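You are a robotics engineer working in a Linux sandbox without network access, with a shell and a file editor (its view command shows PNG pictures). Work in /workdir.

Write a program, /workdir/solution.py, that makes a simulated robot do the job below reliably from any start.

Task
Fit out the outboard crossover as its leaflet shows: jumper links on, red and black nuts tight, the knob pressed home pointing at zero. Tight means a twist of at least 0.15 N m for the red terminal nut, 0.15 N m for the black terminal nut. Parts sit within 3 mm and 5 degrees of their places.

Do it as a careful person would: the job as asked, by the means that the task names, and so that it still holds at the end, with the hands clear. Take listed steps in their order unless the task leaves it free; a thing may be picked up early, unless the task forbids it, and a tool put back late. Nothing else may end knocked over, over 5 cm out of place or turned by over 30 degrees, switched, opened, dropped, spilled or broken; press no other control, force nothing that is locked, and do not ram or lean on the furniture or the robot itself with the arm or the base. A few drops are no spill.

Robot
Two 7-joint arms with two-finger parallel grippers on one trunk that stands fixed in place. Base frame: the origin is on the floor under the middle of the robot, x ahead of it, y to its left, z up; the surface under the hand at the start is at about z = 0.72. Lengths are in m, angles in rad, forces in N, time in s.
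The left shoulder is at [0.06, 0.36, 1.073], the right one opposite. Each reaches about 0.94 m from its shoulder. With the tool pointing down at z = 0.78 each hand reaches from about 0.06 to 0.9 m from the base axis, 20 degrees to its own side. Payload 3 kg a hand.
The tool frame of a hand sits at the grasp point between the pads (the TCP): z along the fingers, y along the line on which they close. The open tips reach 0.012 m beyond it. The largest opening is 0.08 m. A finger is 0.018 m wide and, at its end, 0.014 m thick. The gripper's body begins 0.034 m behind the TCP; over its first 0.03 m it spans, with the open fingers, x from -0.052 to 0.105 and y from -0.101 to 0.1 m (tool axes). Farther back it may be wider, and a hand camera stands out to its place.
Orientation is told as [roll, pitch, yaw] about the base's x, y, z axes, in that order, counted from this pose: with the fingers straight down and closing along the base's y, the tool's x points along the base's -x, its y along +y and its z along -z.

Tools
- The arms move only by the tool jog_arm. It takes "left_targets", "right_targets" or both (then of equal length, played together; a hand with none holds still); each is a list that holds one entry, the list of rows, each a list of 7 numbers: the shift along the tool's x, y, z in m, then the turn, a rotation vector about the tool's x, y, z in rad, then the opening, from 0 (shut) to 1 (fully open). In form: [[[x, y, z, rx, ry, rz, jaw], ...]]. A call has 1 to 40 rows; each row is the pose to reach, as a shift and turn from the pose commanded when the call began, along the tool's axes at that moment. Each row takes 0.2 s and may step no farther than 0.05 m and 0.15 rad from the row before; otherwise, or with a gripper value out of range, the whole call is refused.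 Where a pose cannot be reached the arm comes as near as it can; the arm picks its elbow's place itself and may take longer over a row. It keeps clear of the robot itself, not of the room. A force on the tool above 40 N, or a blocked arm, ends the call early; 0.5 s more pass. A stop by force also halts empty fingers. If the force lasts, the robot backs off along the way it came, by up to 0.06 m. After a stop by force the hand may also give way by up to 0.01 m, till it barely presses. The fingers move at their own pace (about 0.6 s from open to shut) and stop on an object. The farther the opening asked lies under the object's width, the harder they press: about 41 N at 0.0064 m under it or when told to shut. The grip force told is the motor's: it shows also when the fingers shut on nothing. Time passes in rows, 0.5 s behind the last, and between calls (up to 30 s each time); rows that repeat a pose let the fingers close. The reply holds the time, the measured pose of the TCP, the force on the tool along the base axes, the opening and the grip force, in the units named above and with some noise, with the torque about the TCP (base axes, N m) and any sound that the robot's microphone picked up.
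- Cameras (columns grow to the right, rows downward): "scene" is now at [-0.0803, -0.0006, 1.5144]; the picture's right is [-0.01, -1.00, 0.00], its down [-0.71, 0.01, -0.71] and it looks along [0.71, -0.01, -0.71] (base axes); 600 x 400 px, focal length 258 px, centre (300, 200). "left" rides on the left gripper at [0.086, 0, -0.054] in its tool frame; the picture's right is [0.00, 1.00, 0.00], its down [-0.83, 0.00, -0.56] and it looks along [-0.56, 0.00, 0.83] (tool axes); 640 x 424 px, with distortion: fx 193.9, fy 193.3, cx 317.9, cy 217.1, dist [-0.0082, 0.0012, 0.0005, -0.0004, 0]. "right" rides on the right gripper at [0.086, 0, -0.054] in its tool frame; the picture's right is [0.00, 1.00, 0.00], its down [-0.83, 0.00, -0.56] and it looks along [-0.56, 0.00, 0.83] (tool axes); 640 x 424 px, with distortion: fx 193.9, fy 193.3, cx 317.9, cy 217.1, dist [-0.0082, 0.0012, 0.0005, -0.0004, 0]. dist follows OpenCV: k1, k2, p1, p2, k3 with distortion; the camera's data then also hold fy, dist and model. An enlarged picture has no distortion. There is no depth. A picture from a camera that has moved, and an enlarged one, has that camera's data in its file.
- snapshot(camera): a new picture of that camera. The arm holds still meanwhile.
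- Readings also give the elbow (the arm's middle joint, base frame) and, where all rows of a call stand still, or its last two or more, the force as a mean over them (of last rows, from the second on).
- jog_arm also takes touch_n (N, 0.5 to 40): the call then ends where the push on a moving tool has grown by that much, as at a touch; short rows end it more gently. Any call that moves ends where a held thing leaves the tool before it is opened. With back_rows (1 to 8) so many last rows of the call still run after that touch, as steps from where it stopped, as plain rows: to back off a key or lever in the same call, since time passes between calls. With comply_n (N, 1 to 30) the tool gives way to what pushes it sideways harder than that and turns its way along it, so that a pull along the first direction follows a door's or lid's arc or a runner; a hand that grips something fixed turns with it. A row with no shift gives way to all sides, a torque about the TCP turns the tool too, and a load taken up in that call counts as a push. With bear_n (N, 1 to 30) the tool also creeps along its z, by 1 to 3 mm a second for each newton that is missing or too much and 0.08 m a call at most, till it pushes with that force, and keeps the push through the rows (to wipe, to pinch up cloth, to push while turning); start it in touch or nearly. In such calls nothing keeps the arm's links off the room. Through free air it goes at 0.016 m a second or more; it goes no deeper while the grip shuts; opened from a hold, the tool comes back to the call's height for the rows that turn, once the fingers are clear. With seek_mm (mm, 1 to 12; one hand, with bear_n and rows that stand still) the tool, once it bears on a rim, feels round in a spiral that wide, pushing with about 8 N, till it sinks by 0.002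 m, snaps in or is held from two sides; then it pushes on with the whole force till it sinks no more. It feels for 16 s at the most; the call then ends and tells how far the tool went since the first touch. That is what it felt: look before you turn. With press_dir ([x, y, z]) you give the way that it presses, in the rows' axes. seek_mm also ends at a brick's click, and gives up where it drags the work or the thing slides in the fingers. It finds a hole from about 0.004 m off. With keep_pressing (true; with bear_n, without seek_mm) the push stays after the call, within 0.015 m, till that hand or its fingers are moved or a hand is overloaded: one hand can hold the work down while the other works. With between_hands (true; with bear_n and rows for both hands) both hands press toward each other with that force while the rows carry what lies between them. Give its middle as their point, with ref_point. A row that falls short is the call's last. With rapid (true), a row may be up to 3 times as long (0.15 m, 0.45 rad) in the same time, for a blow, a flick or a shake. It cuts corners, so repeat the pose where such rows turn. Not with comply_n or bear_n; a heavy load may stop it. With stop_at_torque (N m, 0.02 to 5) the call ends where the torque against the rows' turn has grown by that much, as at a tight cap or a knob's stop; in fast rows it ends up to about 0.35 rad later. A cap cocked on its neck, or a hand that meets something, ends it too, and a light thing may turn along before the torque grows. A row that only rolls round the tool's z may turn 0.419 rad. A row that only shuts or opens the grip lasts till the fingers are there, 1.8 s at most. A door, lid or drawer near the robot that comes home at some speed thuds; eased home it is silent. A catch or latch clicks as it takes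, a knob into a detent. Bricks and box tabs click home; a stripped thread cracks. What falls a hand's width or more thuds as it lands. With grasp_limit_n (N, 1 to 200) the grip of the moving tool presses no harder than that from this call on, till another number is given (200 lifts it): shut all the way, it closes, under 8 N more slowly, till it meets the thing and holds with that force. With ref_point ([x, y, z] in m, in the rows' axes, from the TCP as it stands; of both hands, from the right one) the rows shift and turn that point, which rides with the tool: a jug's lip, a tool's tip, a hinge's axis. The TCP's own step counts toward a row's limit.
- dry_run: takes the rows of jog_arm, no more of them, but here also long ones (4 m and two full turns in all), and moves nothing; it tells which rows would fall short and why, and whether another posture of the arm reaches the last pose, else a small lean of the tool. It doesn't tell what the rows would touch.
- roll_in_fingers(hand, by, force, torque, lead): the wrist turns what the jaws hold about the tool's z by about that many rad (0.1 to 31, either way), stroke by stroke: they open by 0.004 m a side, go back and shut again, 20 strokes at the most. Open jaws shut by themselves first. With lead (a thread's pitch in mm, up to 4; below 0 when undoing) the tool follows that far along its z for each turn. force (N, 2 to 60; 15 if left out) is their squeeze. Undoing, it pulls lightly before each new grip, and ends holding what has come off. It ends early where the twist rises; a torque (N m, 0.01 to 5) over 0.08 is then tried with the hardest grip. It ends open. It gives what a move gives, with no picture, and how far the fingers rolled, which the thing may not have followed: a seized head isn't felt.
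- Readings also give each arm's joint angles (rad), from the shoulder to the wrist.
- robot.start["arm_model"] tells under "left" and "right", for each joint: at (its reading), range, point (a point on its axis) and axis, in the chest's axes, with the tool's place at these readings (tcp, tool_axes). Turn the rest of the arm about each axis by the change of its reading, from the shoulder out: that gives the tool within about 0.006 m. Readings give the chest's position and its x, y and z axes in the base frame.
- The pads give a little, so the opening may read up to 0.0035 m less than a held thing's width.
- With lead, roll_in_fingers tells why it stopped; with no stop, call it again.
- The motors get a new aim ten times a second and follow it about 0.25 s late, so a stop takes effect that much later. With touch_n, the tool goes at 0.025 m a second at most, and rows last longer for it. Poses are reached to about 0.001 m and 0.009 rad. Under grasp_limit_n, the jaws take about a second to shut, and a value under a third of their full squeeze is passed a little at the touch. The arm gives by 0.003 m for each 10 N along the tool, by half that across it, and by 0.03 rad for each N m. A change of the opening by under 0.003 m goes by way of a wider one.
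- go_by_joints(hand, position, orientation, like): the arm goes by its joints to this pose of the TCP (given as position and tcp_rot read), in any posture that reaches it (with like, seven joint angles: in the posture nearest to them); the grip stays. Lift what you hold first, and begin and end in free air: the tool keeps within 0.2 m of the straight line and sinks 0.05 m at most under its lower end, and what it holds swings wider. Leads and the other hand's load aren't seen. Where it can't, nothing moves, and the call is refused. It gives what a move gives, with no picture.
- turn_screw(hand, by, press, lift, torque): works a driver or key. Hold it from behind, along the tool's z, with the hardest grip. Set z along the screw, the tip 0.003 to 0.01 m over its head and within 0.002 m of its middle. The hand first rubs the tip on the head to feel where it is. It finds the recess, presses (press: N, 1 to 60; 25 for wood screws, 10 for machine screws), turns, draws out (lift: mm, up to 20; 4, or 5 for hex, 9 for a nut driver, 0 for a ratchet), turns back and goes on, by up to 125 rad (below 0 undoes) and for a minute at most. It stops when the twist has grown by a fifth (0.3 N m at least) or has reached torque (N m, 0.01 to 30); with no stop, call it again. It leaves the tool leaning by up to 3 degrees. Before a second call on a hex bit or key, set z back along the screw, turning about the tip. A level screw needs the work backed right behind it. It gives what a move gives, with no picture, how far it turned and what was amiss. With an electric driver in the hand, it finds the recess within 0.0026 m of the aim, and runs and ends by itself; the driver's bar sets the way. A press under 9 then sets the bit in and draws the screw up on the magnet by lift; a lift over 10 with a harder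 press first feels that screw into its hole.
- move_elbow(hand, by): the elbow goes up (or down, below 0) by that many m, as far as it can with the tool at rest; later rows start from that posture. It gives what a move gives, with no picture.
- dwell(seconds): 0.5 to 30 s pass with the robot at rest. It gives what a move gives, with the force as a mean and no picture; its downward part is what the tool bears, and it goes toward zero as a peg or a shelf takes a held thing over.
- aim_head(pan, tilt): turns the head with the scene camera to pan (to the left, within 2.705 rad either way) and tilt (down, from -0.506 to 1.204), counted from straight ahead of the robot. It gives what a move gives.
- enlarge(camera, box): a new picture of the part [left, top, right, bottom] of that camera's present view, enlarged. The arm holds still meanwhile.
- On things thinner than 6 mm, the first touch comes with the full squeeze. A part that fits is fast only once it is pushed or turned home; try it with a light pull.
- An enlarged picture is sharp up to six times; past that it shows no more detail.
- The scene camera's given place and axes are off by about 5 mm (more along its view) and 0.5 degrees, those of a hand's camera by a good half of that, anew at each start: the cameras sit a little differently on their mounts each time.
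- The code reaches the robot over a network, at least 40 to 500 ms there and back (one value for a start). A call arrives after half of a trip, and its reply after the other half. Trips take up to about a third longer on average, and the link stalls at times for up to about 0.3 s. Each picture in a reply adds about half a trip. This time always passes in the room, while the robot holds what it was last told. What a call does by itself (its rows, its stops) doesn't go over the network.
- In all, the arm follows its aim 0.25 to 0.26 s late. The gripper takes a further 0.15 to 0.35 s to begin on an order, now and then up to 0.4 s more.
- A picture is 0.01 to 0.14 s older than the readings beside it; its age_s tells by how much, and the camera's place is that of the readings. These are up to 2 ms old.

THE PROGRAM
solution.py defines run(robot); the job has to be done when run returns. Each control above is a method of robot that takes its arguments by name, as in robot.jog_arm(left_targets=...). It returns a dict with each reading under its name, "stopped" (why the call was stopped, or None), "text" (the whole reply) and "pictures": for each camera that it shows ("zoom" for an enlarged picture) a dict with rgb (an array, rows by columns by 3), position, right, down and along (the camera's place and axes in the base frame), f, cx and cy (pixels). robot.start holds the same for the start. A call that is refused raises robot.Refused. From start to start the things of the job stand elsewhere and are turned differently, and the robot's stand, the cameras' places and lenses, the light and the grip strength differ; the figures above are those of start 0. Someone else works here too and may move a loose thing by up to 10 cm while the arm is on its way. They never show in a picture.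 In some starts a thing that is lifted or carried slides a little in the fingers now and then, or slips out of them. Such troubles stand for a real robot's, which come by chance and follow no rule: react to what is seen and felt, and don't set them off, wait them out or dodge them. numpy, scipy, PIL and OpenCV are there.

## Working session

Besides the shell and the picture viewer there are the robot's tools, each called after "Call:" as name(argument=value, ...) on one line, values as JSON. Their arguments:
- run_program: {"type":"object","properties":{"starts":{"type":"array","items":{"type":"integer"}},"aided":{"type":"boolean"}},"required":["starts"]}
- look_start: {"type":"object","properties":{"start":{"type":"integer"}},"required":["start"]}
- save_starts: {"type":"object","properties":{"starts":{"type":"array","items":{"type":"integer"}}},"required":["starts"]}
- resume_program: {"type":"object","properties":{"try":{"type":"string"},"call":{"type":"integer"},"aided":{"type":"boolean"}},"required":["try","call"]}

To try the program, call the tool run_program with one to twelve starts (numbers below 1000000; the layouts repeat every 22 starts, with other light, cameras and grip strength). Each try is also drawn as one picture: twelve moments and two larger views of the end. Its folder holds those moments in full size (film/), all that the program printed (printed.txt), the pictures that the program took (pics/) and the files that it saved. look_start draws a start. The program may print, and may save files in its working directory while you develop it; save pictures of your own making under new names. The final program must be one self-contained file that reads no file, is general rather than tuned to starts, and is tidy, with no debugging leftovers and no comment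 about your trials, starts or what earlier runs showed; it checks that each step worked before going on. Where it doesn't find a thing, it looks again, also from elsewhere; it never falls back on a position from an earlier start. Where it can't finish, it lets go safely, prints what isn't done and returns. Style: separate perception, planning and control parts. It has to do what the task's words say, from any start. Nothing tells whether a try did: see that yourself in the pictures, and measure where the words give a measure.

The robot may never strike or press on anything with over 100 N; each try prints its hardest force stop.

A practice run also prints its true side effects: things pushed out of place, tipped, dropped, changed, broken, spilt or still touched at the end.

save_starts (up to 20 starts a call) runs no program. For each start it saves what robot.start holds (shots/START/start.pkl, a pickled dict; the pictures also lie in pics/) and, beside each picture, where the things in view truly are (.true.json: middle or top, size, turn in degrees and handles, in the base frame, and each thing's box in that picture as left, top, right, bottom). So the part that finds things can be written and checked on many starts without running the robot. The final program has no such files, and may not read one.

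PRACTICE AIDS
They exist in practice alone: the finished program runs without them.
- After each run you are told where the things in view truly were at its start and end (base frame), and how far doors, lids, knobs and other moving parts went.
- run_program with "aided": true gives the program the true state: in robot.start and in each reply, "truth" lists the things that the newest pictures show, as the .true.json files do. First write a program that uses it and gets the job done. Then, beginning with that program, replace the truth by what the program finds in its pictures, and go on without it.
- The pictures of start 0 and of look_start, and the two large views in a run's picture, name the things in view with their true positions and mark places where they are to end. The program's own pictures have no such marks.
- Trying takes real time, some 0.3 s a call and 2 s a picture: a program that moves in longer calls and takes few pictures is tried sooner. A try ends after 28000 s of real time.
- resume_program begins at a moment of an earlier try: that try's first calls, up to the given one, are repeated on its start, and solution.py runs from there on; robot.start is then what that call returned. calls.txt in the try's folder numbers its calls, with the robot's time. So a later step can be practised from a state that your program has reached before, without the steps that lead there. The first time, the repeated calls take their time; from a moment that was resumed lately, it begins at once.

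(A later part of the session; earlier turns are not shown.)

```bash
cd /workdir/dev; cat src/40_plan.py
```

```text
# ======================================================================================
# Planning: reach, clearance, grasps, routes and places to move things to
# ======================================================================================

SIDES = ("left", "right")
SHOULDERS = {"left": np.array([0.06, 0.36, 1.073]), "right": np.array([0.06, -0.36, 1.073])}
WRIST_MIDDLE = {"left": -0.785, "right": 0.785}     # of the hand's yaw, counted from the arm's bearing
WRIST_TURN = 2.65                                   # usable either way from that middle
EASY_SPAN, FULL_SPAN = 0.708, 0.717                 # from shoulder to wrist
UPPER_ARM, FOREARM, UPPER_ARM_KINK, FOREARM_KINK = 0.3266, 0.3928, 0.2553, 0.2116
WRIST_BACK, WRIST_ASIDE = 0.207, 0.088
FINGERTIP = 0.012
FINGERS_DOWN = np.diag([-1.0, 1.0, -1.0, 1.0])
TRAVEL_Z, HIGH_Z = PLATE_Z + 0.06, BENCH_Z + LEAFLET_HEIGHT + 0.08
LEANS = (0, -0.15, 0.15, -0.3, 0.3, -0.45, 0.45, 0.6, 0.75)
FULL_OPENING = 0.08
FINGER_PLAY, TIGHT_PLAY = 0.016, 0.005              # by which the jaws open wider than a part
PAD = 0.006                                         # from the TCP to the middle of the pads' grip
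CARRY_GAP = 0.012                                   # under a carried part


@dataclass(frozen=True, eq=False)
class Stance:
    """A hand's pose with a level closing line. The yaw is not wrapped, as the wrist's turn is limited."""
    position: np.ndarray
    yaw: float
    lean: float = 0.0       # about the closing line; above 0 the camera's side rises

    @cached_property
    def pose(self):
        return make_pose(self.position, self.yaw, (0, self.lean, 0)) @ FINGERS_DOWN

    def shifted(self, x=0.0, y=0.0, z=0.0):
        return replace(self, position=self.position + (x, y, z))

    def at_height(self, z):
        return self.shifted(z=z - self.position[2])

    def backed_off(self, distance):
        return self.shifted(*(-distance * self.pose[:3, 2]))

    def toward(self, other, share):
        return Stance(*(a + share * (b - a) for a, b in
                        ((self.position, other.position), (self.yaw, other.yaw), (self.lean, other.lean))))


PARKED = {side: Stance(np.array([0.38, y, 1.13]), 0.0) for side, y in zip(SIDES, (0.33, -0.33))}


def other_side(side):
    return SIDES[1 - SIDES.index(side)]


def bearing(side, position):
    return float(np.arctan2(position[1] - SHOULDERS[side][1], position[0] - SHOULDERS[side][0]))


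def middle_yaw(side, position):
    return bearing(side, position) + WRIST_MIDDLE[side]


def stance_at(side, position, yaw, lean=0.0):
    """The stance with that yaw, unwrapped to lie nearest to the middle of the wrist's range."""
    middle = middle_yaw(side, position)
    return Stance(np.array(position, float), middle + wrap(yaw - middle), lean)


def stance_of(side, pose):
    yaw = yaw_of(pose)
    return stance_at(side, pose[:3, 3], yaw, float(np.arctan2(-pose[:2, 2] @ heading(yaw), -pose[2, 2])))


def span_needed(side, stance):
    return length(wrist_point(side, stance) - SHOULDERS[side])


def wrist_point(side, stance):
    axis = stance.pose[:3, 2]
    flange = stance.position - WRIST_BACK * axis
    away = flange - SHOULDERS[side]
    return flange - WRIST_ASIDE * unit(away - (away @ axis) * axis)


def upright_joints(side, stance):
    """The joint angles for an upright stance with the whole arm in one vertical plane."""
    wrist = wrist_point(side, stance) - SHOULDERS[side]
    span, sign = length(wrist), np.sign(SHOULDERS[side][1])
    at_elbow = np.arccos(np.clip((UPPER_ARM ** 2 + FOREARM ** 2 - span ** 2) / (2 * UPPER_ARM * FOREARM), -1, 1))
    shoulder = np.arccos(wrist[2] / span) - np.arcsin(FOREARM * np.sin(at_elbow) / span) - UPPER_ARM_KINK
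    elbow = np.pi - at_elbow + UPPER_ARM_KINK + FOREARM_KINK
    base = bearing(side, stance.position)
    angles = (-sign * base, shoulder, 0, elbow, 0, np.pi - shoulder - elbow, sign * (stance.yaw - base))
    return [float(angle) for angle in angles]


def on_own_side(side, points):
    """Whether the hand can go there without coming near the other, parked arm."""
    return points[..., 1] * np.sign(SHOULDERS[side][1]) > -0.08 - 0.7 * np.maximum(points[..., 0] - 0.4, 0)


def reaches(side, stance):
    return (abs(stance.yaw - middle_yaw(side, stance.position)) <= WRIST_TURN and on_own_side(side, stance.position)
            and span_needed(side, stance) < (FULL_SPAN if abs(stance.lean) > 0.5 else EASY_SPAN + 0.003))


def reaches_down(side, points, spare=0.0):
    """Whether the hand gets to these points with its fingers straight down."""
    offset = points - SHOULDERS[side]
    span = np.hypot(length(offset[..., :2]) - WRIST_ASIDE, offset[..., 2] + WRIST_BACK)
    return (span < EASY_SPAN - spare) & on_own_side(side, points)


def nearest_upright(side, stance):
    """The stance with the fingers straight down, drawn in toward the shoulder until it is in reach."""
    stance = replace(stance, lean=0.0)
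    inward = -0.005 * heading(bearing(side, stance.position))
    for _ in range(100):
        if reaches_down(side, stance.position, 0.005):
            break
        stance = stance.shifted(*inward)
    return stance


def finger_points(gap):
    """Points on the fingers' lower and outer faces, in the tool frame."""
    profile = ((0, FINGERTIP), (0.007, FINGERTIP), (0.0145, FINGERTIP), (0.021, -0.005), (0.028, -0.022))
    return np.array([(x, s * (gap / 2 + y), z) for x in (-0.009, 0, 0.009) for s in (-1, 1) for y, z in profile])


GRIPPER_POINTS = np.vstack([
    grid(np.linspace(-0.022, 0.022, 3), np.linspace(-0.103, 0.103, 15), [-0.033]),
    grid([-0.033, 0.033], np.linspace(-0.103, 0.103, 15), [-0.045, -0.075]),
    grid([-0.055, -0.04], [-0.02, 0, 0.02], [-0.039]),
    grid(np.linspace(0.05, 0.11, 5), [-0.022, 0, 0.022], [-0.042]),
    np.c_[0.06 * heading(np.arange(12) * np.pi / 6).T, np.full(12, -0.11)]])
UNDER_BALL = np.array([(0, 0, -1)] + [(*(r * heading(a)), -np.sqrt(1 - r * r))
                                      for r in (0.6, 1.0) for a in np.arange(8) * np.pi / 4])


def arm_points(side, stance):
    """Points on the underside of the gripper's body, the wrist and the forearm."""
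    wrist = wrist_point(side, stance)
    inward = unit(SHOULDERS[side] - wrist)
    balls = [stance.position - WRIST_BACK * stance.pose[:3, 2], wrist, wrist + 0.07 * inward, wrist + 0.14 * inward]
    return np.vstack([transform(stance.pose, GRIPPER_POINTS), *(ball + 0.072 * UNDER_BALL for ball in balls)])


def outside(pose, half, points):
    """Level distance of points from a rectangle round the pose."""
    local = (points[..., :2] - pose[:2, 3]) @ pose[:2, :2]
    return length(np.maximum(np.abs(local) - half, 0))


def distance_to_part(part, points):
    if part.kind is not LINK and abs(part.pose[2, 2]) > 0.99:
        return np.maximum(length(points[..., :2] - part.xy) - part.kind.radius, 0)
    return outside(*part.footprint, points)


@dataclass
class World:
    """What is known to stand on the bench."""
    box: np.ndarray = None
    leaflet: np.ndarray = None
    bench: BenchMap = None
    parts: list = field(default_factory=list)
    fitted: list = field(default_factory=list)
    failed: list = field(default_factory=list)      # stances at which a grasp went wrong

    def with_box_shifted(self, shift):
        return replace(self, box=make_pose(shift) @ self.box)

    def without(self, part):
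        return replace(self, parts=[other for other in self.parts if other is not part])

    def leaflet_height(self, points, margin=0.01):
        if self.leaflet is None:
            return np.full(points.shape[:-1], BENCH_Z)
        x, y = np.moveaxis((points[..., :2] - self.leaflet[:2, 3]) @ self.leaflet[:2, :2], -1, 0)
        under = (np.abs(y) < LEAFLET_HALF + 2 * margin) & (x < 0.4)
        return BENCH_Z + under * np.clip((x + margin) * LEAFLET_SLOPE, 0, LEAFLET_HEIGHT + margin)

    def box_height(self, points, margin, exact):
        """With `exact`, the gaps between the posts count as free."""
        local = transform(inverse(self.box), points)
        if not exact:
            return PLATE_Z + BOX_OUTLINE.top_at(local, margin)
        tops = [site.kind.seat_z + site.kind.shape.top_at(local - (site.x, site.y, 0), margin) for site in self.fitted]
        return PLATE_Z + np.max([BOX.top_at(local, margin), *tops], 0)

    def clearance(self, points, margin=0.005, exact=False):
        """The least height of the points over all that stands there, each thing widened by a margin."""
        height = self.leaflet_height(points, 2 * margin)
        if outside(self.box, BOX_HALF, points).min() < 2 * margin:
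            height = np.maximum(height, self.box_height(points, margin, exact))
        for part in self.parts:
            height = np.maximum(height, part.corners[:, 2].max() * (distance_to_part(part, points) < margin))
        return float((points[:, 2] - height).min())

    def failures_at(self, stance):
        return sum(length(stance.position - other.position) < 0.012 and abs(stance.yaw - other.yaw) < 0.5
                   and abs(stance.lean - other.lean) < 0.1 for other in self.failed)


@dataclass
class Grasp:
    side: str
    stance: Stance
    width: float
    play: float = FINGER_PLAY
    ready: bool = False     # whether the part can be fitted as it is held
    cost: float = 0.0

    @property
    def opening(self):
        return min(self.width + self.play, FULL_OPENING)


def holds(part):
    """Each way to hold a part: the closing line and the place between the pads, in its frame, and the width."""
    kind = part.kind
    pad = (0, 0, kind.grip_z - PAD if part.upright else 0.6 * kind.height)
    if kind is LINK:
        ways = [((1, 0, 0), pad, kind.width), ((0, 1, 0), pad, 2 * HAT_HALF)]
        ways += [((0, 1, 0), (0, 0, LINK_SHEET / 2), 2 * LINK_HALF[1])] * (not part.upright)
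    else:
        ways = [((*heading(angle), 0), pad, kind.width) for angle in np.arange(12) * np.pi / 12]
        ways += [((0, 0, 1), (0, 0, kind.height / 2), kind.height)]
    return [(sign * np.array(line), pad, width) for line, pad, width in ways for sign in (1, -1)]


def grasp_options(side, part, leans):
    """Each grasp in which the pads would close on the part."""
    up = part.pose[:3, 2]
    for lean, (line, pad, width) in product(leans, holds(part)):
        line = part.pose[:3, :3] @ line
        if abs(line[2]) > 0.15:
            continue
        stance = stance_at(side, transform(part.pose, pad), np.arctan2(-line[0], line[1]), lean).backed_off(PAD)
        if part.kind is LINK and width == 2 * HAT_HALF:
            if stance.pose[:3, 2] @ up > 0.05:
                continue
            over_sheet = ((transform(stance.pose, finger_points(width)) - part.pose[:3, 3]) @ up).min() - LINK_SHEET
            stance = stance.shifted(*(up * max(0, 0.0015 - over_sheet)))
        over_surface = transform(stance.pose, finger_points(width))[:, 2].min() - part.surface_z
        ready = part.upright and lean == 0 and width == part.kind.width
        yield Grasp(side, stance.shifted(z=max(0, 0.003 - over_surface)), width, ready=ready)


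def rated(world, grasp):
    """The grasp with the play that its fingers have and with how awkward it is; None if it is not possible."""
    side, stance = grasp.side, grasp.stance
    if not reaches(side, stance):
        return None
    for play, margin, penalty in ((FINGER_PLAY, 0.005, 0), (TIGHT_PLAY, 0.002, 0.5)):
        grasp = replace(grasp, play=play)
        if world.clearance(transform(stance.pose, finger_points(grasp.opening)), margin, exact=True) > 0.001:
            break
    else:
        return None
    body = arm_points(side, stance)
    clearance = world.clearance(body)
    if clearance < 0.005:
        return None
    over_clutter = world.bench.cluttered(body[body[:, 2] < BENCH_Z + 0.075]).sum()
    stretch = max(span_needed(side, stance) - EASY_SPAN + 0.003, 0)
    turn = abs(stance.yaw - bearing(side, stance.position))
    cost = (2 * abs(stance.lean) + 20 * max(0.025 - clearance, 0) + 0.02 * over_clutter + 40 * stretch + 0.1 * turn
            + length(stance.position[:2] - SHOULDERS[side][:2]) + 0.4 * world.failures_at(stance) ** 2)
    return replace(grasp, cost=cost + penalty)


def possible_grasps(world, part, sides=SIDES, leans=LEANS):
    """The possible grasps of a part, those with the least lean first."""
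    rest = world.without(part)
    for lean, side in product(leans, sides):
        if length(part.middle - SHOULDERS[side]) < 0.97:
            yield from filter(None, (rated(rest, grasp) for grasp in grasp_options(side, part, [lean])))


def can_grasp(world, part, sides=SIDES):
    return any(possible_grasps(world, part, sides))


def cheapest(options):
    return min(options, key=lambda option: option.cost, default=None)


def stances_for_site(side, site, box, grip, height):
    """The stances that put a part, held at `grip`, over its site with its underside at `height`."""
    spins = {LINK: (0, np.pi), KNOB: (0,)}.get(site.kind, np.arange(24) * np.pi / 12)
    stances = []
    for spin in spins:
        goal = site.pose(box, height) @ make_pose(yaw=spin)
        stance = stance_of(side, goal @ inverse(grip))
        if site.kind in NUTS or abs(stance.lean) < 0.025:
            stance = replace(stance, lean=0.0)
        stances.append(stance.shifted(*(goal[:3, 3] - (stance.pose @ grip)[:3, 3])))
    return [stance for stance in stances if reaches(side, stance)]


def works_at(world, side, site):
    """Whether the arm reaches a site from above."""
    return bool(reaches_down(side, site.pose(world.box, 0.02)[:3, 3], 0.003))


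def ready_grasps(world, part, site):
    """The grasps of a part with which that arm can go on to fit it at the site."""
    sides = [side for side in SIDES if works_at(world, side, site)]
    for grasp in possible_grasps(world, part, sides, [0]):
        if grasp.ready and (part.kind in NUTS or any(
                abs(goal.yaw - middle_yaw(grasp.side, goal.position)) < WRIST_TURN - 0.15 for goal in
                stances_for_site(grasp.side, site, world.box, inverse(grasp.stance.pose) @ part.pose, part.kind.pin_top))):
            yield grasp


def can_fit(world, part, todo):
    return any(any(ready_grasps(world, part, site)) for site in todo if site.kind is part.kind)


def plan_route(world, side, start, goal):
    """Stances from start to goal: up, across above all that stands there, and down."""
    for level in (TRAVEL_Z, TRAVEL_Z + 0.04, TRAVEL_Z + 0.1, HIGH_Z):
        up, down = (stance.at_height(max(stance.position[2], level)) for stance in (start, goal))
        across = [up, down]
        if abs(start.lean - goal.lean) > 0.05 or abs(start.lean) > 0.05 and abs(start.yaw - goal.yaw) > 0.4:
            across = [up, nearest_upright(side, up), nearest_upright(side, down), down]
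        samples = [a.toward(b, share) for a, b in zip(across, across[1:]) for share in np.linspace(0, 1, 16)]
        if min(world.clearance(arm_points(side, stance)) for stance in samples) > 0.01:
            break
    return [*across, goal]


def plan_carry(world, side, held, start, goal):
    """Stances that take a held part from start to goal, no higher than it takes to clear what lies between."""
    way, angle = length(goal.position - start.position), np.hypot(goal.yaw - start.yaw, goal.lean - start.lean)
    count = 3 * int(max(way / 0.02, angle / 0.25) + 1)
    line = [start.toward(goal, share) for share in np.linspace(0, 1, count + 1)]
    load = np.vstack([held.corners, finger_points(held.kind.width)])
    heights = []
    for stance in line:
        points = transform(stance.pose, load)
        gap = min(world.clearance(points, 0.012), world.clearance(arm_points(side, stance)))
        if world.bench.cluttered(points).any():
            gap = min(gap, points[:, 2].min() - BENCH_Z - 0.03)
        heights.append(stance.position[2] + CARRY_GAP - gap)
    heights = np.minimum(np.maximum.accumulate(heights), np.maximum.accumulate(heights[::-1])[::-1])
    apart = np.maximum(np.abs(np.subtract.outer(range(count + 1), range(count + 1))) - 2, 0)
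    heights = (heights - 1.5 * apart * way / count).max(1)
    return [stance.at_height(z) for stance, z in list(zip(line, heights))[::3]] + [goal]


def settled(part):
    """How a part that is let go just over the bench comes to rest."""
    tilt = min((UPRIGHT, ON_SIDE, UPSIDE_DOWN), key=lambda rest: abs(rest - tilt_of(part.pose)))
    yaw = np.arctan2(part.pose[1, 2], part.pose[0, 2]) if tilt == ON_SIDE else yaw_of(part.pose)
    return Part(part.kind, resting_pose(part.kind, (*part.xy, BENCH_Z), yaw, tilt))


def carried(part, start, goal):
    return part.moved(goal.pose @ inverse(start.pose))


def plan_set_down(world, part, grasp, accept, turn=0.0, tip=0.0, most=150):
    """The nearest stance, turned and tipped so, that leaves a held part at a free place that `accept` takes."""
    rest = world.without(part)
    stance = replace(grasp.stance, yaw=grasp.stance.yaw + turn, lean=grasp.stance.lean + tip)
    held = carried(part, grasp.stance, stance)
    lowest = min(held.corners[:, 2].min(), transform(stance.pose, finger_points(grasp.width))[:, 2].min() - 0.002)
    landed = settled(held)
    shifts = level_shifts(0.45, 0.015)
    shifts = shifts[np.argsort(length(shifts))]
    places, room = landed.middle + shifts, part.kind.radius + 0.025
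    free = (world.bench.room_at(places) > room) & (outside(world.box, BOX_HALF, places) > room)
    for other in rest.parts:
        free &= distance_to_part(other, places) > room
    goals = ((shift, stance.shifted(*shift[:2], BENCH_Z - lowest)) for shift in shifts[free])
    for shift, goal in islice((pair for pair in goals if rated(rest, replace(grasp, stance=pair[1]))), most):
        nudged = [landed.moved(make_pose(shift - back * unit(shift))) for back in (0, 0.006)]
        if all(accept(replace(rest, parts=[*rest.parts, place]), place) for place in nudged):
            return goal
    return None


@dataclass
class Action:
    """With a part and a site: fit it. With a part and a goal: move it. With only a goal: slide the box."""
    grasp: Grasp
    part: Part = None
    site: Site = None
    goal: Stance = None

    @property
    def cost(self):
        return self.grasp.cost


def plan_move(world, part, accepts, turns=(0.0,)):
    """An action that moves a part to where the first possible one of `accepts` holds; or None."""
    grasps = filter(None, (cheapest(possible_grasps(world, part, [side])) for side in SIDES))
    for accept, grasp, turn in product(accepts, sorted(grasps, key=lambda grasp: grasp.cost), turns):
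        goal = plan_set_down(world, part, grasp, accept, turn, most=900 // len(turns))
        if goal:
            return Action(grasp, part, goal=goal)
    return None


def tipping_grasps(world, part):
    """Each grasp of a fallen part, with a change of lean that lets it drop a quarter turn toward upright."""
    tilt = tilt_of(part.pose)
    for grasp in possible_grasps(world, part, leans=(max(LEANS), min(LEANS))):
        tip = -np.sign(grasp.stance.lean) * min(tilt, max(LEANS) - min(LEANS))
        after = carried(part, grasp.stance, replace(grasp.stance, lean=grasp.stance.lean + tip)).pose
        if tilt_of(after) < tilt - abs(tip) + 0.05 and (part.kind is not LINK or abs(after[2, 1]) < 0.2):
            yield grasp, tip


def plan_righting(world, part):
    """An action that tips a fallen part toward upright, or moves it to where there is room for that."""
    for grasp, tip in sorted(tipping_grasps(world, part), key=lambda option: option[0].cost)[:6]:
        goal = plan_set_down(world, part, grasp, lambda then, moved: True, tip=tip)
        if goal:
            return Action(grasp, part, goal=goal)
    return plan_move(world, part, [lambda then, moved: moved.upright or any(tipping_grasps(then, moved))],
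                     (0.0, 0.8, -0.8, 1.6, -1.6, 2.4, -2.4))


def in_the_way(box, shift, part):
    """Whether the sliding box would meet the part, or end too near it to pick it up."""
    passing = min(outside(box, BOX_HALF, part.corners - share * shift).min() for share in np.linspace(0.2, 1, 6))
    before, after = (outside(box, BOX_HALF, part.xy - share * shift[:2]) for share in (0, 1))
    return not part.on_box and (passing < 0.01 or after < min(0.045, before - 0.003))


def box_shift_costs(world, todo, shifts):
    """For each shift of the box: the way slid, and the sites and parts then not shared by one arm."""
    way = length(shifts)
    cost = 0.5 * way + 0.03 * (way > 0) + 1.5 * np.maximum(way - 0.04, 0)
    weight = 1.0 if world.fitted else 0.0       # bare posts hold the box less well than a link does
    next_served = np.zeros(len(shifts), bool)
    for site in todo:
        places = site.pose(world.box, 0.02)[:3, 3] + shifts
        serves = {side: reaches_down(side, places, 0.003 + 0.008 * (way > 0)) for side in SIDES}
        cost += 0.3 * weight * ~(serves["left"] | serves["right"])
        next_served |= (site.kind is todo[0].kind) & (serves["left"] | serves["right"])
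        parts = [part for part in world.parts if part.kind is site.kind]
        for part in parts:
            takers = [serves[side] for side in SIDES if reaches_down(side, part.middle + (0, 0, 0.01))]
            if takers:
                cost += 0.1 * max(weight, site.kind is LINK) / len(parts) ** 2 * ~np.any(takers, 0)
    rim = transform(world.box, grid(np.linspace(-1, 1, 9) * BOX_HALF[0], np.linspace(-1, 1, 7) * BOX_HALF[1], [0]))
    rims = rim + shifts[:, None]
    cost += 10 * (world.bench.room_at(rims).min(1) < min(0.015, world.bench.room_at(rim).min()))
    return cost + 3 * ~next_served + 10 * (world.leaflet_height(rims).max(1) > world.leaflet_height(rim).max())


def plan_box_shift(world, todo, stranded):
    """Where to slide the box for the sites still to do and to free a part: (shift, grasp, parts in its way) or None."""
    shifts = level_shifts(0.2, 0.01).round(3)
    costs = box_shift_costs(world, todo, shifts)
    lowest, best = np.inf, None
    for index in np.argsort(costs)[:600]:
        shift, cost = shifts[index], costs[index]
        if cost >= min(lowest, 10):
            break
        if not shift.any():
            lowest, best = (lowest, best) if stranded else (cost, None)
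            continue
        blocking = [part for part in world.parts if in_the_way(world.box, shift, part)]
        cost += 0.15 * len(blocking)
        if cost >= lowest or stranded and not can_grasp(world.with_box_shifted(0.8 * shift), stranded):
            continue
        grasp = plan_box_grasp(world, shift)
        if grasp and all(can_grasp(world, part) for part in blocking):
            lowest, best = cost, (shift, grasp, blocking)
    return best


def box_grasp_options(world, side, shift):
    """Each way to slide the box: by a link's hat, by a post between the pads, or with shut fingers behind a post."""
    def at(x, y, z, yaw, lean):
        return stance_at(side, transform(world.box, (x, y, z + 0.006 * abs(lean))), yaw, lean).backed_off(PAD)

    along, linked = np.arctan2(shift[1], shift[0]), [site.x for site in world.fitted if site.kind is LINK]
    for x, flip in product((RED_X, BLACK_X), (0, np.pi)):
        if x in linked:
            yield from (Grasp(side, at(x, 0, 0.017, yaw_of(world.box) + np.pi / 2 + flip, lean), LINK.width, cost=abs(lean))
                        for lean in LEANS)
            continue
        for y in (-POST_Y, POST_Y):
            yield Grasp(side, at(x, y, 0.0145, along + np.pi / 2 + flip, 0), 2 * POST_RADIUS, cost=0.5)
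            for lean in (0.3, 0.55):
                behind = at(x, y, 0.014, along + flip, lean * np.cos(flip)).shifted(*(-0.018 * unit(shift)))
                yield Grasp(side, behind, 0.0, 0.0, cost=1.5 + lean)


def plan_box_grasp(world, shift):
    """The best grasp by which to slide the box; it is the better, the less it would turn the box."""
    def cost(grasp):
        to_middle = world.box[:3, 3] - grasp.stance.position
        return (grasp.cost + 5 * abs(np.cross(to_middle, unit(shift))[2]) + 2 * to_middle @ unit(shift)
                + 0.03 * abs(grasp.stance.yaw - bearing(grasp.side, grasp.stance.position))
                + 0.4 * world.failures_at(grasp.stance) ** 2)

    for grasp in sorted((option for side in SIDES for option in box_grasp_options(world, side, shift)), key=cost):
        ends = ((world, grasp.stance), (world.with_box_shifted(shift), grasp.stance.shifted(*shift)))
        if all(reaches(grasp.side, stance) and then.clearance(arm_points(grasp.side, stance)) > 0.004 for then, stance in ends):
            return grasp
    return None


def plan_slide(world, todo, stranded):
    """An action that slides the box, or that first clears its way; None if it had best stay."""
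    sliding = plan_box_shift(world, todo, stranded)
    if not sliding:
        return None
    shift, grasp, blocking = sliding
    after = world.with_box_shifted(shift)
    cut_off = [part for part in world.parts if not part.on_box and not can_grasp(after, part) and can_grasp(world, part)]
    accepts = [lambda then, moved, test=test: not in_the_way(world.box, shift, moved)
               and test(then.with_box_shifted(shift), moved) for test in (partial(can_fit, todo=todo), can_grasp)]
    slide = Action(grasp, goal=grasp.stance.shifted(*shift))
    return next(filter(None, (plan_move(world, part, accepts) for part in blocking + cut_off)), slide)


def plan_action(world, todo):
    """What to do next toward the sites of the first kind still to do; None if nothing would help."""
    sites = [site for site in todo if site.kind is todo[0].kind]
    wanted = [part for part in world.parts if part.kind is todo[0].kind]
    strays = [part for part in world.parts if part.on_box and can_grasp(world, part)]
    action = cheapest(Action(grasp, part, site) for part, site in product(strays or wanted, sites)
                      if part in wanted for grasp in ready_grasps(world, part, site))
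    for part in strays + wanted:
        if not action and (part.on_box or not part.upright):
            action = plan_righting(world, part)
    if action:
        return action

    stranded = None if any(can_grasp(world, part) for part in wanted) else next(
        (part for part in wanted if not part.on_box and can_grasp(world.with_box_shifted((9, 0, 0)), part)), None)
    accepts = [partial(can_fit, todo=sites), lambda then, moved: all(can_grasp(then, moved, [side]) for side in SIDES)]
    moves = (plan_move(world, part, [accept]) for accept, part in product(accepts, wanted) if part.upright)
    return plan_slide(world, todo, stranded) or next(filter(None, moves), None)
```

```bash
cd /workdir/dev; cat src/50_control.py; sed -n 1,250p src/60_job.py
```

```text
# ======================================================================================
# Control: the arms, their grippers and the cameras
# ======================================================================================

MOST_ROWS, ROW_TURN, ROW_ROLL = 40, 0.13, 0.4
FREE_STEP, CARRY_STEP, GENTLE_STEP = 0.04, 0.025, 0.004
FULL_GRIP = 200
HAND_VIEW = (640, 424, 193.9, (317.9, 217.1))       # width, height, focal length, centre
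HAND_MOUNT = make_pose((0.086, 0, -0.054), turn=(0, -0.597, 0)) @ make_pose(yaw=np.pi / 2)


class Dropped(Trouble):
    """The part is no longer between the fingers."""


def crop_round(pixels, size, smallest):
    """The [left, top, right, bottom] of the view's shape that holds the pixels and lies in the view."""
    size = np.array(size, float)
    low, high = np.clip(pixels.min(0), 0, size), np.clip(pixels.max(0), 0, size)
    half = size / 2 * np.clip(((high - low) / size).max(), smallest, 1)
    middle = np.clip((low + high) / 2, half, size - half)
    return [int(round(value)) for value in (*(middle - half), *(middle + half))]


class Rig:
    """The robot, with its latest readings."""

    def __init__(self, robot):
        self.robot, self.reading = robot, robot.start
        self.arms = {side: Arm(self, side) for side in SIDES}

    def call(self, control, **arguments):
        try:
            reply = getattr(self.robot, control)(**arguments)
        except self.robot.Refused as refusal:
            raise Trouble(f"{control} was refused: {refusal}") from refusal
        if "left_position" in reply:
            self.reading = reply
        return reply

    def scene_picture(self, points):
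        """The scene camera's view of the points, joined from four enlarged pictures."""
        def placed(shot, rgb):
            pose = make_pose(shot["position"])
            pose[:3, :3] = np.c_[shot["right"], shot["down"], shot["along"]]
            return Picture(rgb, pose, shot["f"], (shot["cx"], shot["cy"]))

        whole = self.call("snapshot", camera="scene")["pictures"]["scene"]
        view = placed(whole, whole["rgb"])
        left, top, right, _ = crop_round(view.project(points), view.size, 1 / 3)
        width = (right - left) // 6 * 3
        height = width * 2 // 3
        tiles = [[self.call("enlarge", camera="scene", box=[u, v, u + width, v + height])["pictures"]["zoom"]
                  for u in (left, left + width)] for v in (top, top + height)]
        return placed(tiles[0][0], np.vstack([np.hstack([tile["rgb"] for tile in row]) for row in tiles]))


class Arm:
    def __init__(self, rig, side):
        self.rig, self.side = rig, side
        self.aim = self.pose    # the pose last commanded, from which rows are counted
        self.opening = FULL_OPENING
        self.mount, self.calibrated = HAND_MOUNT, False
        self.held = None        # the part in the fingers, with its pose in the tool frame

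    def read(self, name):
        return self.rig.reading[f"{self.side}_{name}"]

    @property
    def pose(self):
        pose = make_pose(self.read("position"))
        pose[:3, :3] = Rotation.from_euler("xyz", self.read("tcp_rot")).as_matrix()
        return pose @ FINGERS_DOWN

    @property
    def stance(self):
        return stance_of(self.side, self.aim)

    @property
    def gap(self):
        return self.read("finger_gap")

    @property
    def elbow_strayed(self):
        return abs(self.read("joint angles")[2]) > 0.3

    def jog(self, poses, **options):
        """Go through the poses, one to a row, at the present opening; why the call stopped, or None."""
        rows, turn = [], np.zeros(3)
        for local in inverse(self.aim) @ np.array(poses):
            short = Rotation.from_matrix(local[:3, :3]).as_rotvec()
            turn = min((short, short - 2 * np.pi * unit(short)), key=lambda vector: length(vector - turn))
            rows.append([*map(float, (*local[:3, 3], *turn)), self.opening / FULL_OPENING])
        stopped = self.rig.call("jog_arm", **{f"{self.side}_targets": [rows]}, **options)["stopped"]
        self.aim = self.pose if stopped or "bear_n" in options else poses[-1]
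        if self.held and (self.gap < 0.001 or "left the tool" in (stopped or "")):
            name, self.held = self.held.kind.name, None
            raise Dropped(f"the {name} slipped out of the fingers")
        return stopped

    def follow(self, stances, step, turn=None, **options):
        """Go straight from stance to stance; why the move stopped early, or None."""
        path = []
        for start, end in zip([self.stance, *stances], stances):
            way, angle = length(end.position - start.position), np.hypot(end.yaw - start.yaw, end.lean - start.lean)
            only_rolls = bool(path) and start.lean == end.lean == 0 and way < 0.0005 * angle
            rows = max(way / step, angle / (turn or (ROW_ROLL if only_rolls else ROW_TURN)))
            count = max(1, int(np.ceil(rows)))
            if rows > 0.02 or not path:
                path += [start.toward(end, (k + 1) / count).pose for k in range(count)]
        path.append(path[-1])
        for first in range(0, len(path), MOST_ROWS):
            stopped = self.jog(path[first:first + MOST_ROWS], **options)
            if stopped:
                return stopped
        return None

    def error(self, stance):
        """By how much the hand misses a stance, counting a turn by its effect 0.05 m away."""
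        local = inverse(self.pose) @ stance.pose
        return max(length(local[:3, 3]), 0.05 * Rotation.from_matrix(local[:3, :3]).magnitude())

    def move(self, *stances, step=None, tolerance=0.003, **options):
        """A move through free air, which has to arrive."""
        goal = stances[-1]
        stopped = self.follow(stances, step or (CARRY_STEP if self.held else FREE_STEP), **options)
        for attempt in range(3):
            if stopped or self.error(goal) < tolerance:
                break
            if attempt:
                self.aim = self.pose
            stopped = self.follow([goal], CARRY_STEP, **options)
        if stopped or self.error(goal) > 0.004:
            self.aim = self.pose
            raise Trouble(f"the {self.side} hand did not arrive: {stopped or 'out of reach'}")

    def glide(self, stance):
        """Go by the joints to an upright stance, ending with the elbow right above the arm's line."""
        try:
            stopped = self.rig.call("go_by_joints", hand=self.side, position=stance.position.tolist(),
                                    orientation=[0.0, 0.0, float(wrap(stance.yaw))],
                                    like=upright_joints(self.side, stance))["stopped"]
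        except Trouble:
            return self.move(stance)
        self.aim = self.pose if stopped else stance.pose
        if stopped:
            raise Trouble(f"the {self.side} hand did not arrive: {stopped}")

    def feel(self, stance, force, step=GENTLE_STEP):
        """Go toward a stance until the hand pushes with that force; whether it met anything."""
        return self.follow([stance], step, touch_n=force) is not None

    def open(self, gap):
        self.opening, self.held = min(gap, FULL_OPENING), None
        self.jog([self.aim])

    def shut(self, force=FULL_GRIP):
        self.opening = 0.0
        self.jog([self.aim], grasp_limit_n=force)

    def grasp(self, width, force=FULL_GRIP, tolerance=0.003):
        """Shut the fingers on a thing of that width."""
        self.shut(force)
        if abs(self.gap - width) > tolerance:
            self.jog([self.aim] * 3)
        if abs(self.gap - width) > tolerance or self.gap < 0.001:
            raise Trouble(f"the fingers stopped at {1000 * self.gap:.0f} mm instead of {1000 * width:.0f} mm")

    def look(self, points):
        """An enlarged picture of the points, from the hand's camera."""
        self.rig.call("dwell", seconds=0.5)
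        *size, focal, centre = HAND_VIEW
        camera = self.pose @ self.mount
        local = transform(inverse(camera), points)
        pixels = centre + focal * local[:, :2] / np.maximum(local[:, 2:], 0.01)
        shot = self.rig.call("enlarge", camera=self.side, box=crop_round(pixels, size, 1 / 6))["pictures"]["zoom"]
        return Picture(shot["rgb"], camera, shot["f"], (shot["cx"], shot["cy"]), (hand_shape(self.gap), self.pose))

    def look_round(self, point, radius):
        """An enlarged picture that shows a ball round the point."""
        axes = (self.pose @ self.mount)[:3, :2].T
        return self.look(np.asarray(point) + radius * np.vstack([axes, -axes]))
# ======================================================================================
# The job
# ======================================================================================

WORK_AREA = np.array([(x, s * y, BENCH_Z) for x, y in ((0.2, 0.35), (0.5, 0.55), (1.12, 0.55)) for s in (-1, 1)])
PARTS_RANGE = 0.5           # parts are sought this far from the box
MOST_TROUBLES, MOST_ACTIONS, MOST_SEARCHES = 25, 80, 3
TOUCH = 5.0
RUNNING_GRIP, SNUG_TORQUE = 14, 0.10
TIGHT_TORQUES, TORQUE_PER_GRIP = (0.21, 0.28), 0.0125     # N m; as much as the grip can pass on, within these
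RUNNING_Z = PLATE_Z + SHOULDER_TOP + LINK_HEIGHT + 0.0028 + FINGERTIP     # the tips then clear a link's hat
STROKE_SINK, STROKE_RISE, NUT_PLAY = 0.0008, 0.005, 0.009
USUAL_STROKES, MOST_STROKES = 9, 16
TIGHTENING_Z = PLATE_Z + 0.028
SEAT_TOLERANCE, POINTER_TOLERANCE = 0.0012, np.radians(2)


class Job:
    def __init__(self, robot):
        self.rig = Rig(robot)
        self.world = World()
        self.scene, self.scene_error = None, None
        self.stale = True       # the world needs a new survey
        self.searched = False   # for missing parts, since the last survey
        self.in_vain = 0        # searches in a row that found no part for the next step
        self.mirages = []       # blobs that turned out to be no part
        self.begun = None       # the site on which a part may already sit
        self.origin = None      # the stance at which the held part was picked up

    @property
    def todo(self):
        return [site for site in SITES if site not in self.world.fitted]

    def run(self):
        troubles = 0
        for _ in range(MOST_ACTIONS):
            if not self.todo or troubles > MOST_TROUBLES or self.in_vain >= MOST_SEARCHES:
                break
            try:
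                self.advance()
            except Trouble as trouble:
                print(f"Trying again: {trouble}.")
                troubles += 1
                self.recover()

    def advance(self):
        """Do one thing toward the first site that is not done."""
        if self.stale:
            self.survey()
        if self.begun in self.todo:
            return self.resume(self.begun)
        action = self.choose_action()
        arm = self.take(action.grasp.side)
        if action.part is None:
            self.slide_box(arm, action)
        elif action.goal:
            self.move_part(arm, action)
        else:
            self.pick_up(arm, action.part, action.grasp)
            self.put_on(arm, action.site)
            self.make_fast(arm, action.site)

    def recover(self):
        """Put back what is held, let go and rise."""
        self.stale = True
        for arm, attempt in product(self.rig.arms.values(), range(2)):
            try:
                if arm.held:
                    self.set_down(arm, self.origin)
                elif arm.stance.position[2] < TRAVEL_Z - 0.005:
                    arm.open(arm.gap + 0.01)
                    arm.move(arm.stance.at_height(TRAVEL_Z))
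            except Trouble as trouble:
                print(f"While clearing the {arm.side} hand: {trouble}.")

    def finish(self):
        self.recover()
        for arm in self.rig.arms.values():
            try:
                self.park(arm)
            except Trouble as trouble:
                print(f"While parking: {trouble}.")
        print("Not done: " + ", ".join(site.name for site in self.todo) + "." if self.todo else "All parts are fitted.")

    # ---- getting about

    def travel(self, arm, stance):
        here = arm.stance
        if here.position[2] > HIGH_Z + 0.01:
            arm.glide(nearest_upright(arm.side, stance.at_height(max(stance.position[2], HIGH_Z))))
        elif arm.elbow_strayed and not arm.held and abs(here.lean) < 0.02 and here.position[2] > TRAVEL_Z - 0.002:
            arm.glide(here)
        if arm.held:
            arm.move(*plan_carry(self.world, arm.side, arm.held, arm.stance, stance))
        elif arm.error(stance) > 0.001:
            arm.move(*plan_route(self.world, arm.side, arm.stance, stance))

    def park(self, arm):
        if arm.error(PARKED[arm.side]) < 0.02:
            return
        if self.world.box is None:
            arm.move(arm.stance.at_height(max(arm.stance.position[2], HIGH_Z)))
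        elif arm.stance.position[2] < HIGH_Z - 0.07:
            self.travel(arm, nearest_upright(arm.side, arm.stance.at_height(HIGH_Z)))
        arm.glide(PARKED[arm.side])

    def take(self, side):
        """The arm to work with next; the other one is parked."""
        self.park(self.rig.arms[other_side(side)])
        arm = self.rig.arms[side]
        if not arm.calibrated:
            self.calibrate(arm)
        return arm

    def nearer_side(self, point):
        return min(SIDES, key=lambda side: length(point[:2] - SHOULDERS[side][:2]))

    def view_stance(self, arm, point, z, turn=0.0):
        """The upright stance at that height nearest to being over the point."""
        stance = Stance(np.array([*point[:2], z]), bearing(arm.side, point) + turn)
        return nearest_upright(arm.side, stance)

    # ---- looking

    def survey(self):
        """Find the box, the leaflet and the loose parts with the scene camera."""
        for arm in self.rig.arms.values():
            self.park(arm)
        self.scene = self.rig.scene_picture(WORK_AREA)
        if self.scene_error is not None:
            self.scene.pose = make_pose(self.scene_error) @ self.scene.pose
        self.read_scene()
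        self.stale = self.searched = False

    def read_scene(self):
        world = self.world
        box = find_box(self.scene, (0.65, 0), 0.4, world.fitted)
        world.box = self.search_box() if box is None else box
        if world.leaflet is None:
            world.leaflet = find_leaflet(self.scene, world.box)
        world.parts = []
        self.note_finds(find_parts(self.scene, world.box, world.leaflet))
        world.bench = BenchMap(self.scene, world.box, world.parts)

    def search_box(self):
        """Look for the box from above with each hand in turn."""
        for arm in self.rig.arms.values():
            arm.move(PARKED[arm.side].shifted(x=0.2, y=-0.5 * PARKED[arm.side].position[1]))
            box = find_box(arm.look(WORK_AREA), (0.65, 0), 0.4, self.world.fitted)
            self.park(arm)
            if box is not None:
                return box
        raise Trouble("the box is not to be seen")

    def missing_kinds(self):
        wanted, known = [site.kind for site in self.todo], [part.kind for part in self.world.parts]
        return [kind for kind in dict.fromkeys(wanted) if known.count(kind) < wanted.count(kind)]

    def search_parts(self):
        """Look for the missing parts from above: on the box from two sides, then all round it."""
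        world = self.world
        middle = world.box[:3, 3]
        views = [(middle, PLATE_Z + 0.13, turn, 0.14) for turn in (0, 1.5)]
        views += [(middle + offset, BENCH_Z + 0.3, 0, 0.24) for offset in grid((0.12, -0.12), (0.12, -0.12, 0.33, -0.33), [0])]
        for point, z, turn, radius in views:
            if not self.missing_kinds():
                break
            arm = self.take(self.nearer_side(point))
            arm.opening = FULL_OPENING
            self.travel(arm, self.view_stance(arm, point + (0.2 * radius, 0, 0), z, turn * np.sign(WRIST_MIDDLE[arm.side])))
            on_box = point is middle and self.track_box(arm)
            picture = arm.look_round(point, radius)
            self.note_finds(find_parts(picture, world.box, world.leaflet))
            for kind in self.missing_kinds() if on_box else ():
                self.note_finds(filter(None, [find_on_box(picture, world.box, world.fitted, kind)]))
        self.searched = True

    def note_finds(self, parts):
        """Enter those of the roughly placed parts that are new and may be the job's."""
        for part in parts:
            known = [other for other in self.world.parts + self.mirages if other.kind in look_alikes(part.kind)]
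            if length(part.xy - self.world.box[:2, 3]) < PARTS_RANGE and all(length(part.xy - other.xy) > 0.02 for other in known):
                self.world.parts.append(part)

    def note_part(self, part):
        """Enter a part in the world, in place of any known part at the same spot."""
        self.world.parts = [other for other in self.world.parts if length(other.xy - part.xy) > 0.016] + [part]

    def calibrate(self, arm):
        """Find how the hand's camera really sits, from three views of the box."""
        world = self.world
        middle = world.box[:3, 3]
        outward = np.r_[heading(bearing(arm.side, middle)), 0]
        pictures = []
        for turn, ahead, z in ((-1.5, -0.06, 0.14), (0, 0.03, 0.12), (1.5, -0.06, 0.11)):
            self.travel(arm, self.view_stance(arm, middle + ahead * outward, PLATE_Z + z, turn))
            pictures.append(arm.look_round(middle, 0.115))
        fit = calibrate_camera(pictures, world.box, world.fitted)
        if not fit or fit.support < 0.68:
            raise Trouble("the box is not where the scene camera showed it")
        arm.mount, arm.calibrated = inverse(arm.pose) @ pictures[-1].pose, True
        if self.scene_error is None and length(fit.pose[:3, 3] - middle) < 0.03:
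            self.scene_error = fit.pose[:3, 3] - middle
            self.scene.pose = make_pose(self.scene_error) @ self.scene.pose
            world.leaflet = None
            self.read_scene()
        world.box = fit.pose

    def track_box(self, arm, others=()):
        """Measure the box from where the hand is. If it is gone, find it again; whether it had stayed."""
        world = self.world
        corners = transform(world.box, grid((-0.1, 0.1), (-0.066, 0.066), [0]))
        near = arm.stance.position + np.clip(corners - arm.stance.position, -0.09, 0.09)
        picture = arm.look(np.c_[near[:, :2], corners[:, 2]])
        box = best_shift(picture, BOX, world.box, level_shifts(0.008, 0.001), fitted_bodies(world.box, world.fitted))
        fit = fit_box([picture], box, world.fitted, (0.003, 0.002), others)
        if fit.support > 0.55:
            world.box = fit.pose
            return True
        self.travel(arm, self.view_stance(arm, world.box[:3, 3] + (0.05, 0, 0), PLATE_Z + 0.22))
        box = find_box(arm.look_round(world.box[:3, 3], 0.22), world.box[:2, 3], 0.15, world.fitted)
        if box is None:
            raise Trouble("the box is not where it was")
        world.box = box
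        return False

    def examine(self, arm, part, grasp=None):
        """Measure a part from close by, and from a second side unless it plainly stands upright."""
        world = self.world
        z, radius = TRAVEL_Z + 0.02 * part.on_box, part.kind.radius + 0.02
        stance = grasp.stance.at_height(z) if grasp and grasp.stance.lean == 0 else self.view_stance(arm, part.xy, z)
        arm.opening = FULL_OPENING
        self.travel(arm, stance)
        world.parts.remove(part)
        others = [(BOX, world.box), *fitted_bodies(world.box, world.fitted)]
        pictures = [arm.look_round(part.middle, radius)]
        near = [other for other in find_parts(pictures[0], world.box, world.leaflet)
                if other.kind in look_alikes(part.kind) and length(other.xy - part.xy) < 0.03 and not part.on_box]
        guess = min(near, key=lambda other: length(other.xy - part.xy), default=part)
        found, support = measure_part(pictures, guess, others)
        if support < 0.8 or not found.upright:
            self.travel(arm, replace(stance, yaw=stance.yaw + np.copysign(1.6, middle_yaw(arm.side, stance.position) - stance.yaw)))
            pictures.append(arm.look_round(found.middle, radius))
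            found, support = measure_part(pictures, found if support > 0.6 else guess, others)
        if support < 0.5:
            self.mirages.append(part)
            raise Trouble(f"the {part.kind.name} is not where it was seen")
        self.note_part(found)

    def choose_action(self):
```

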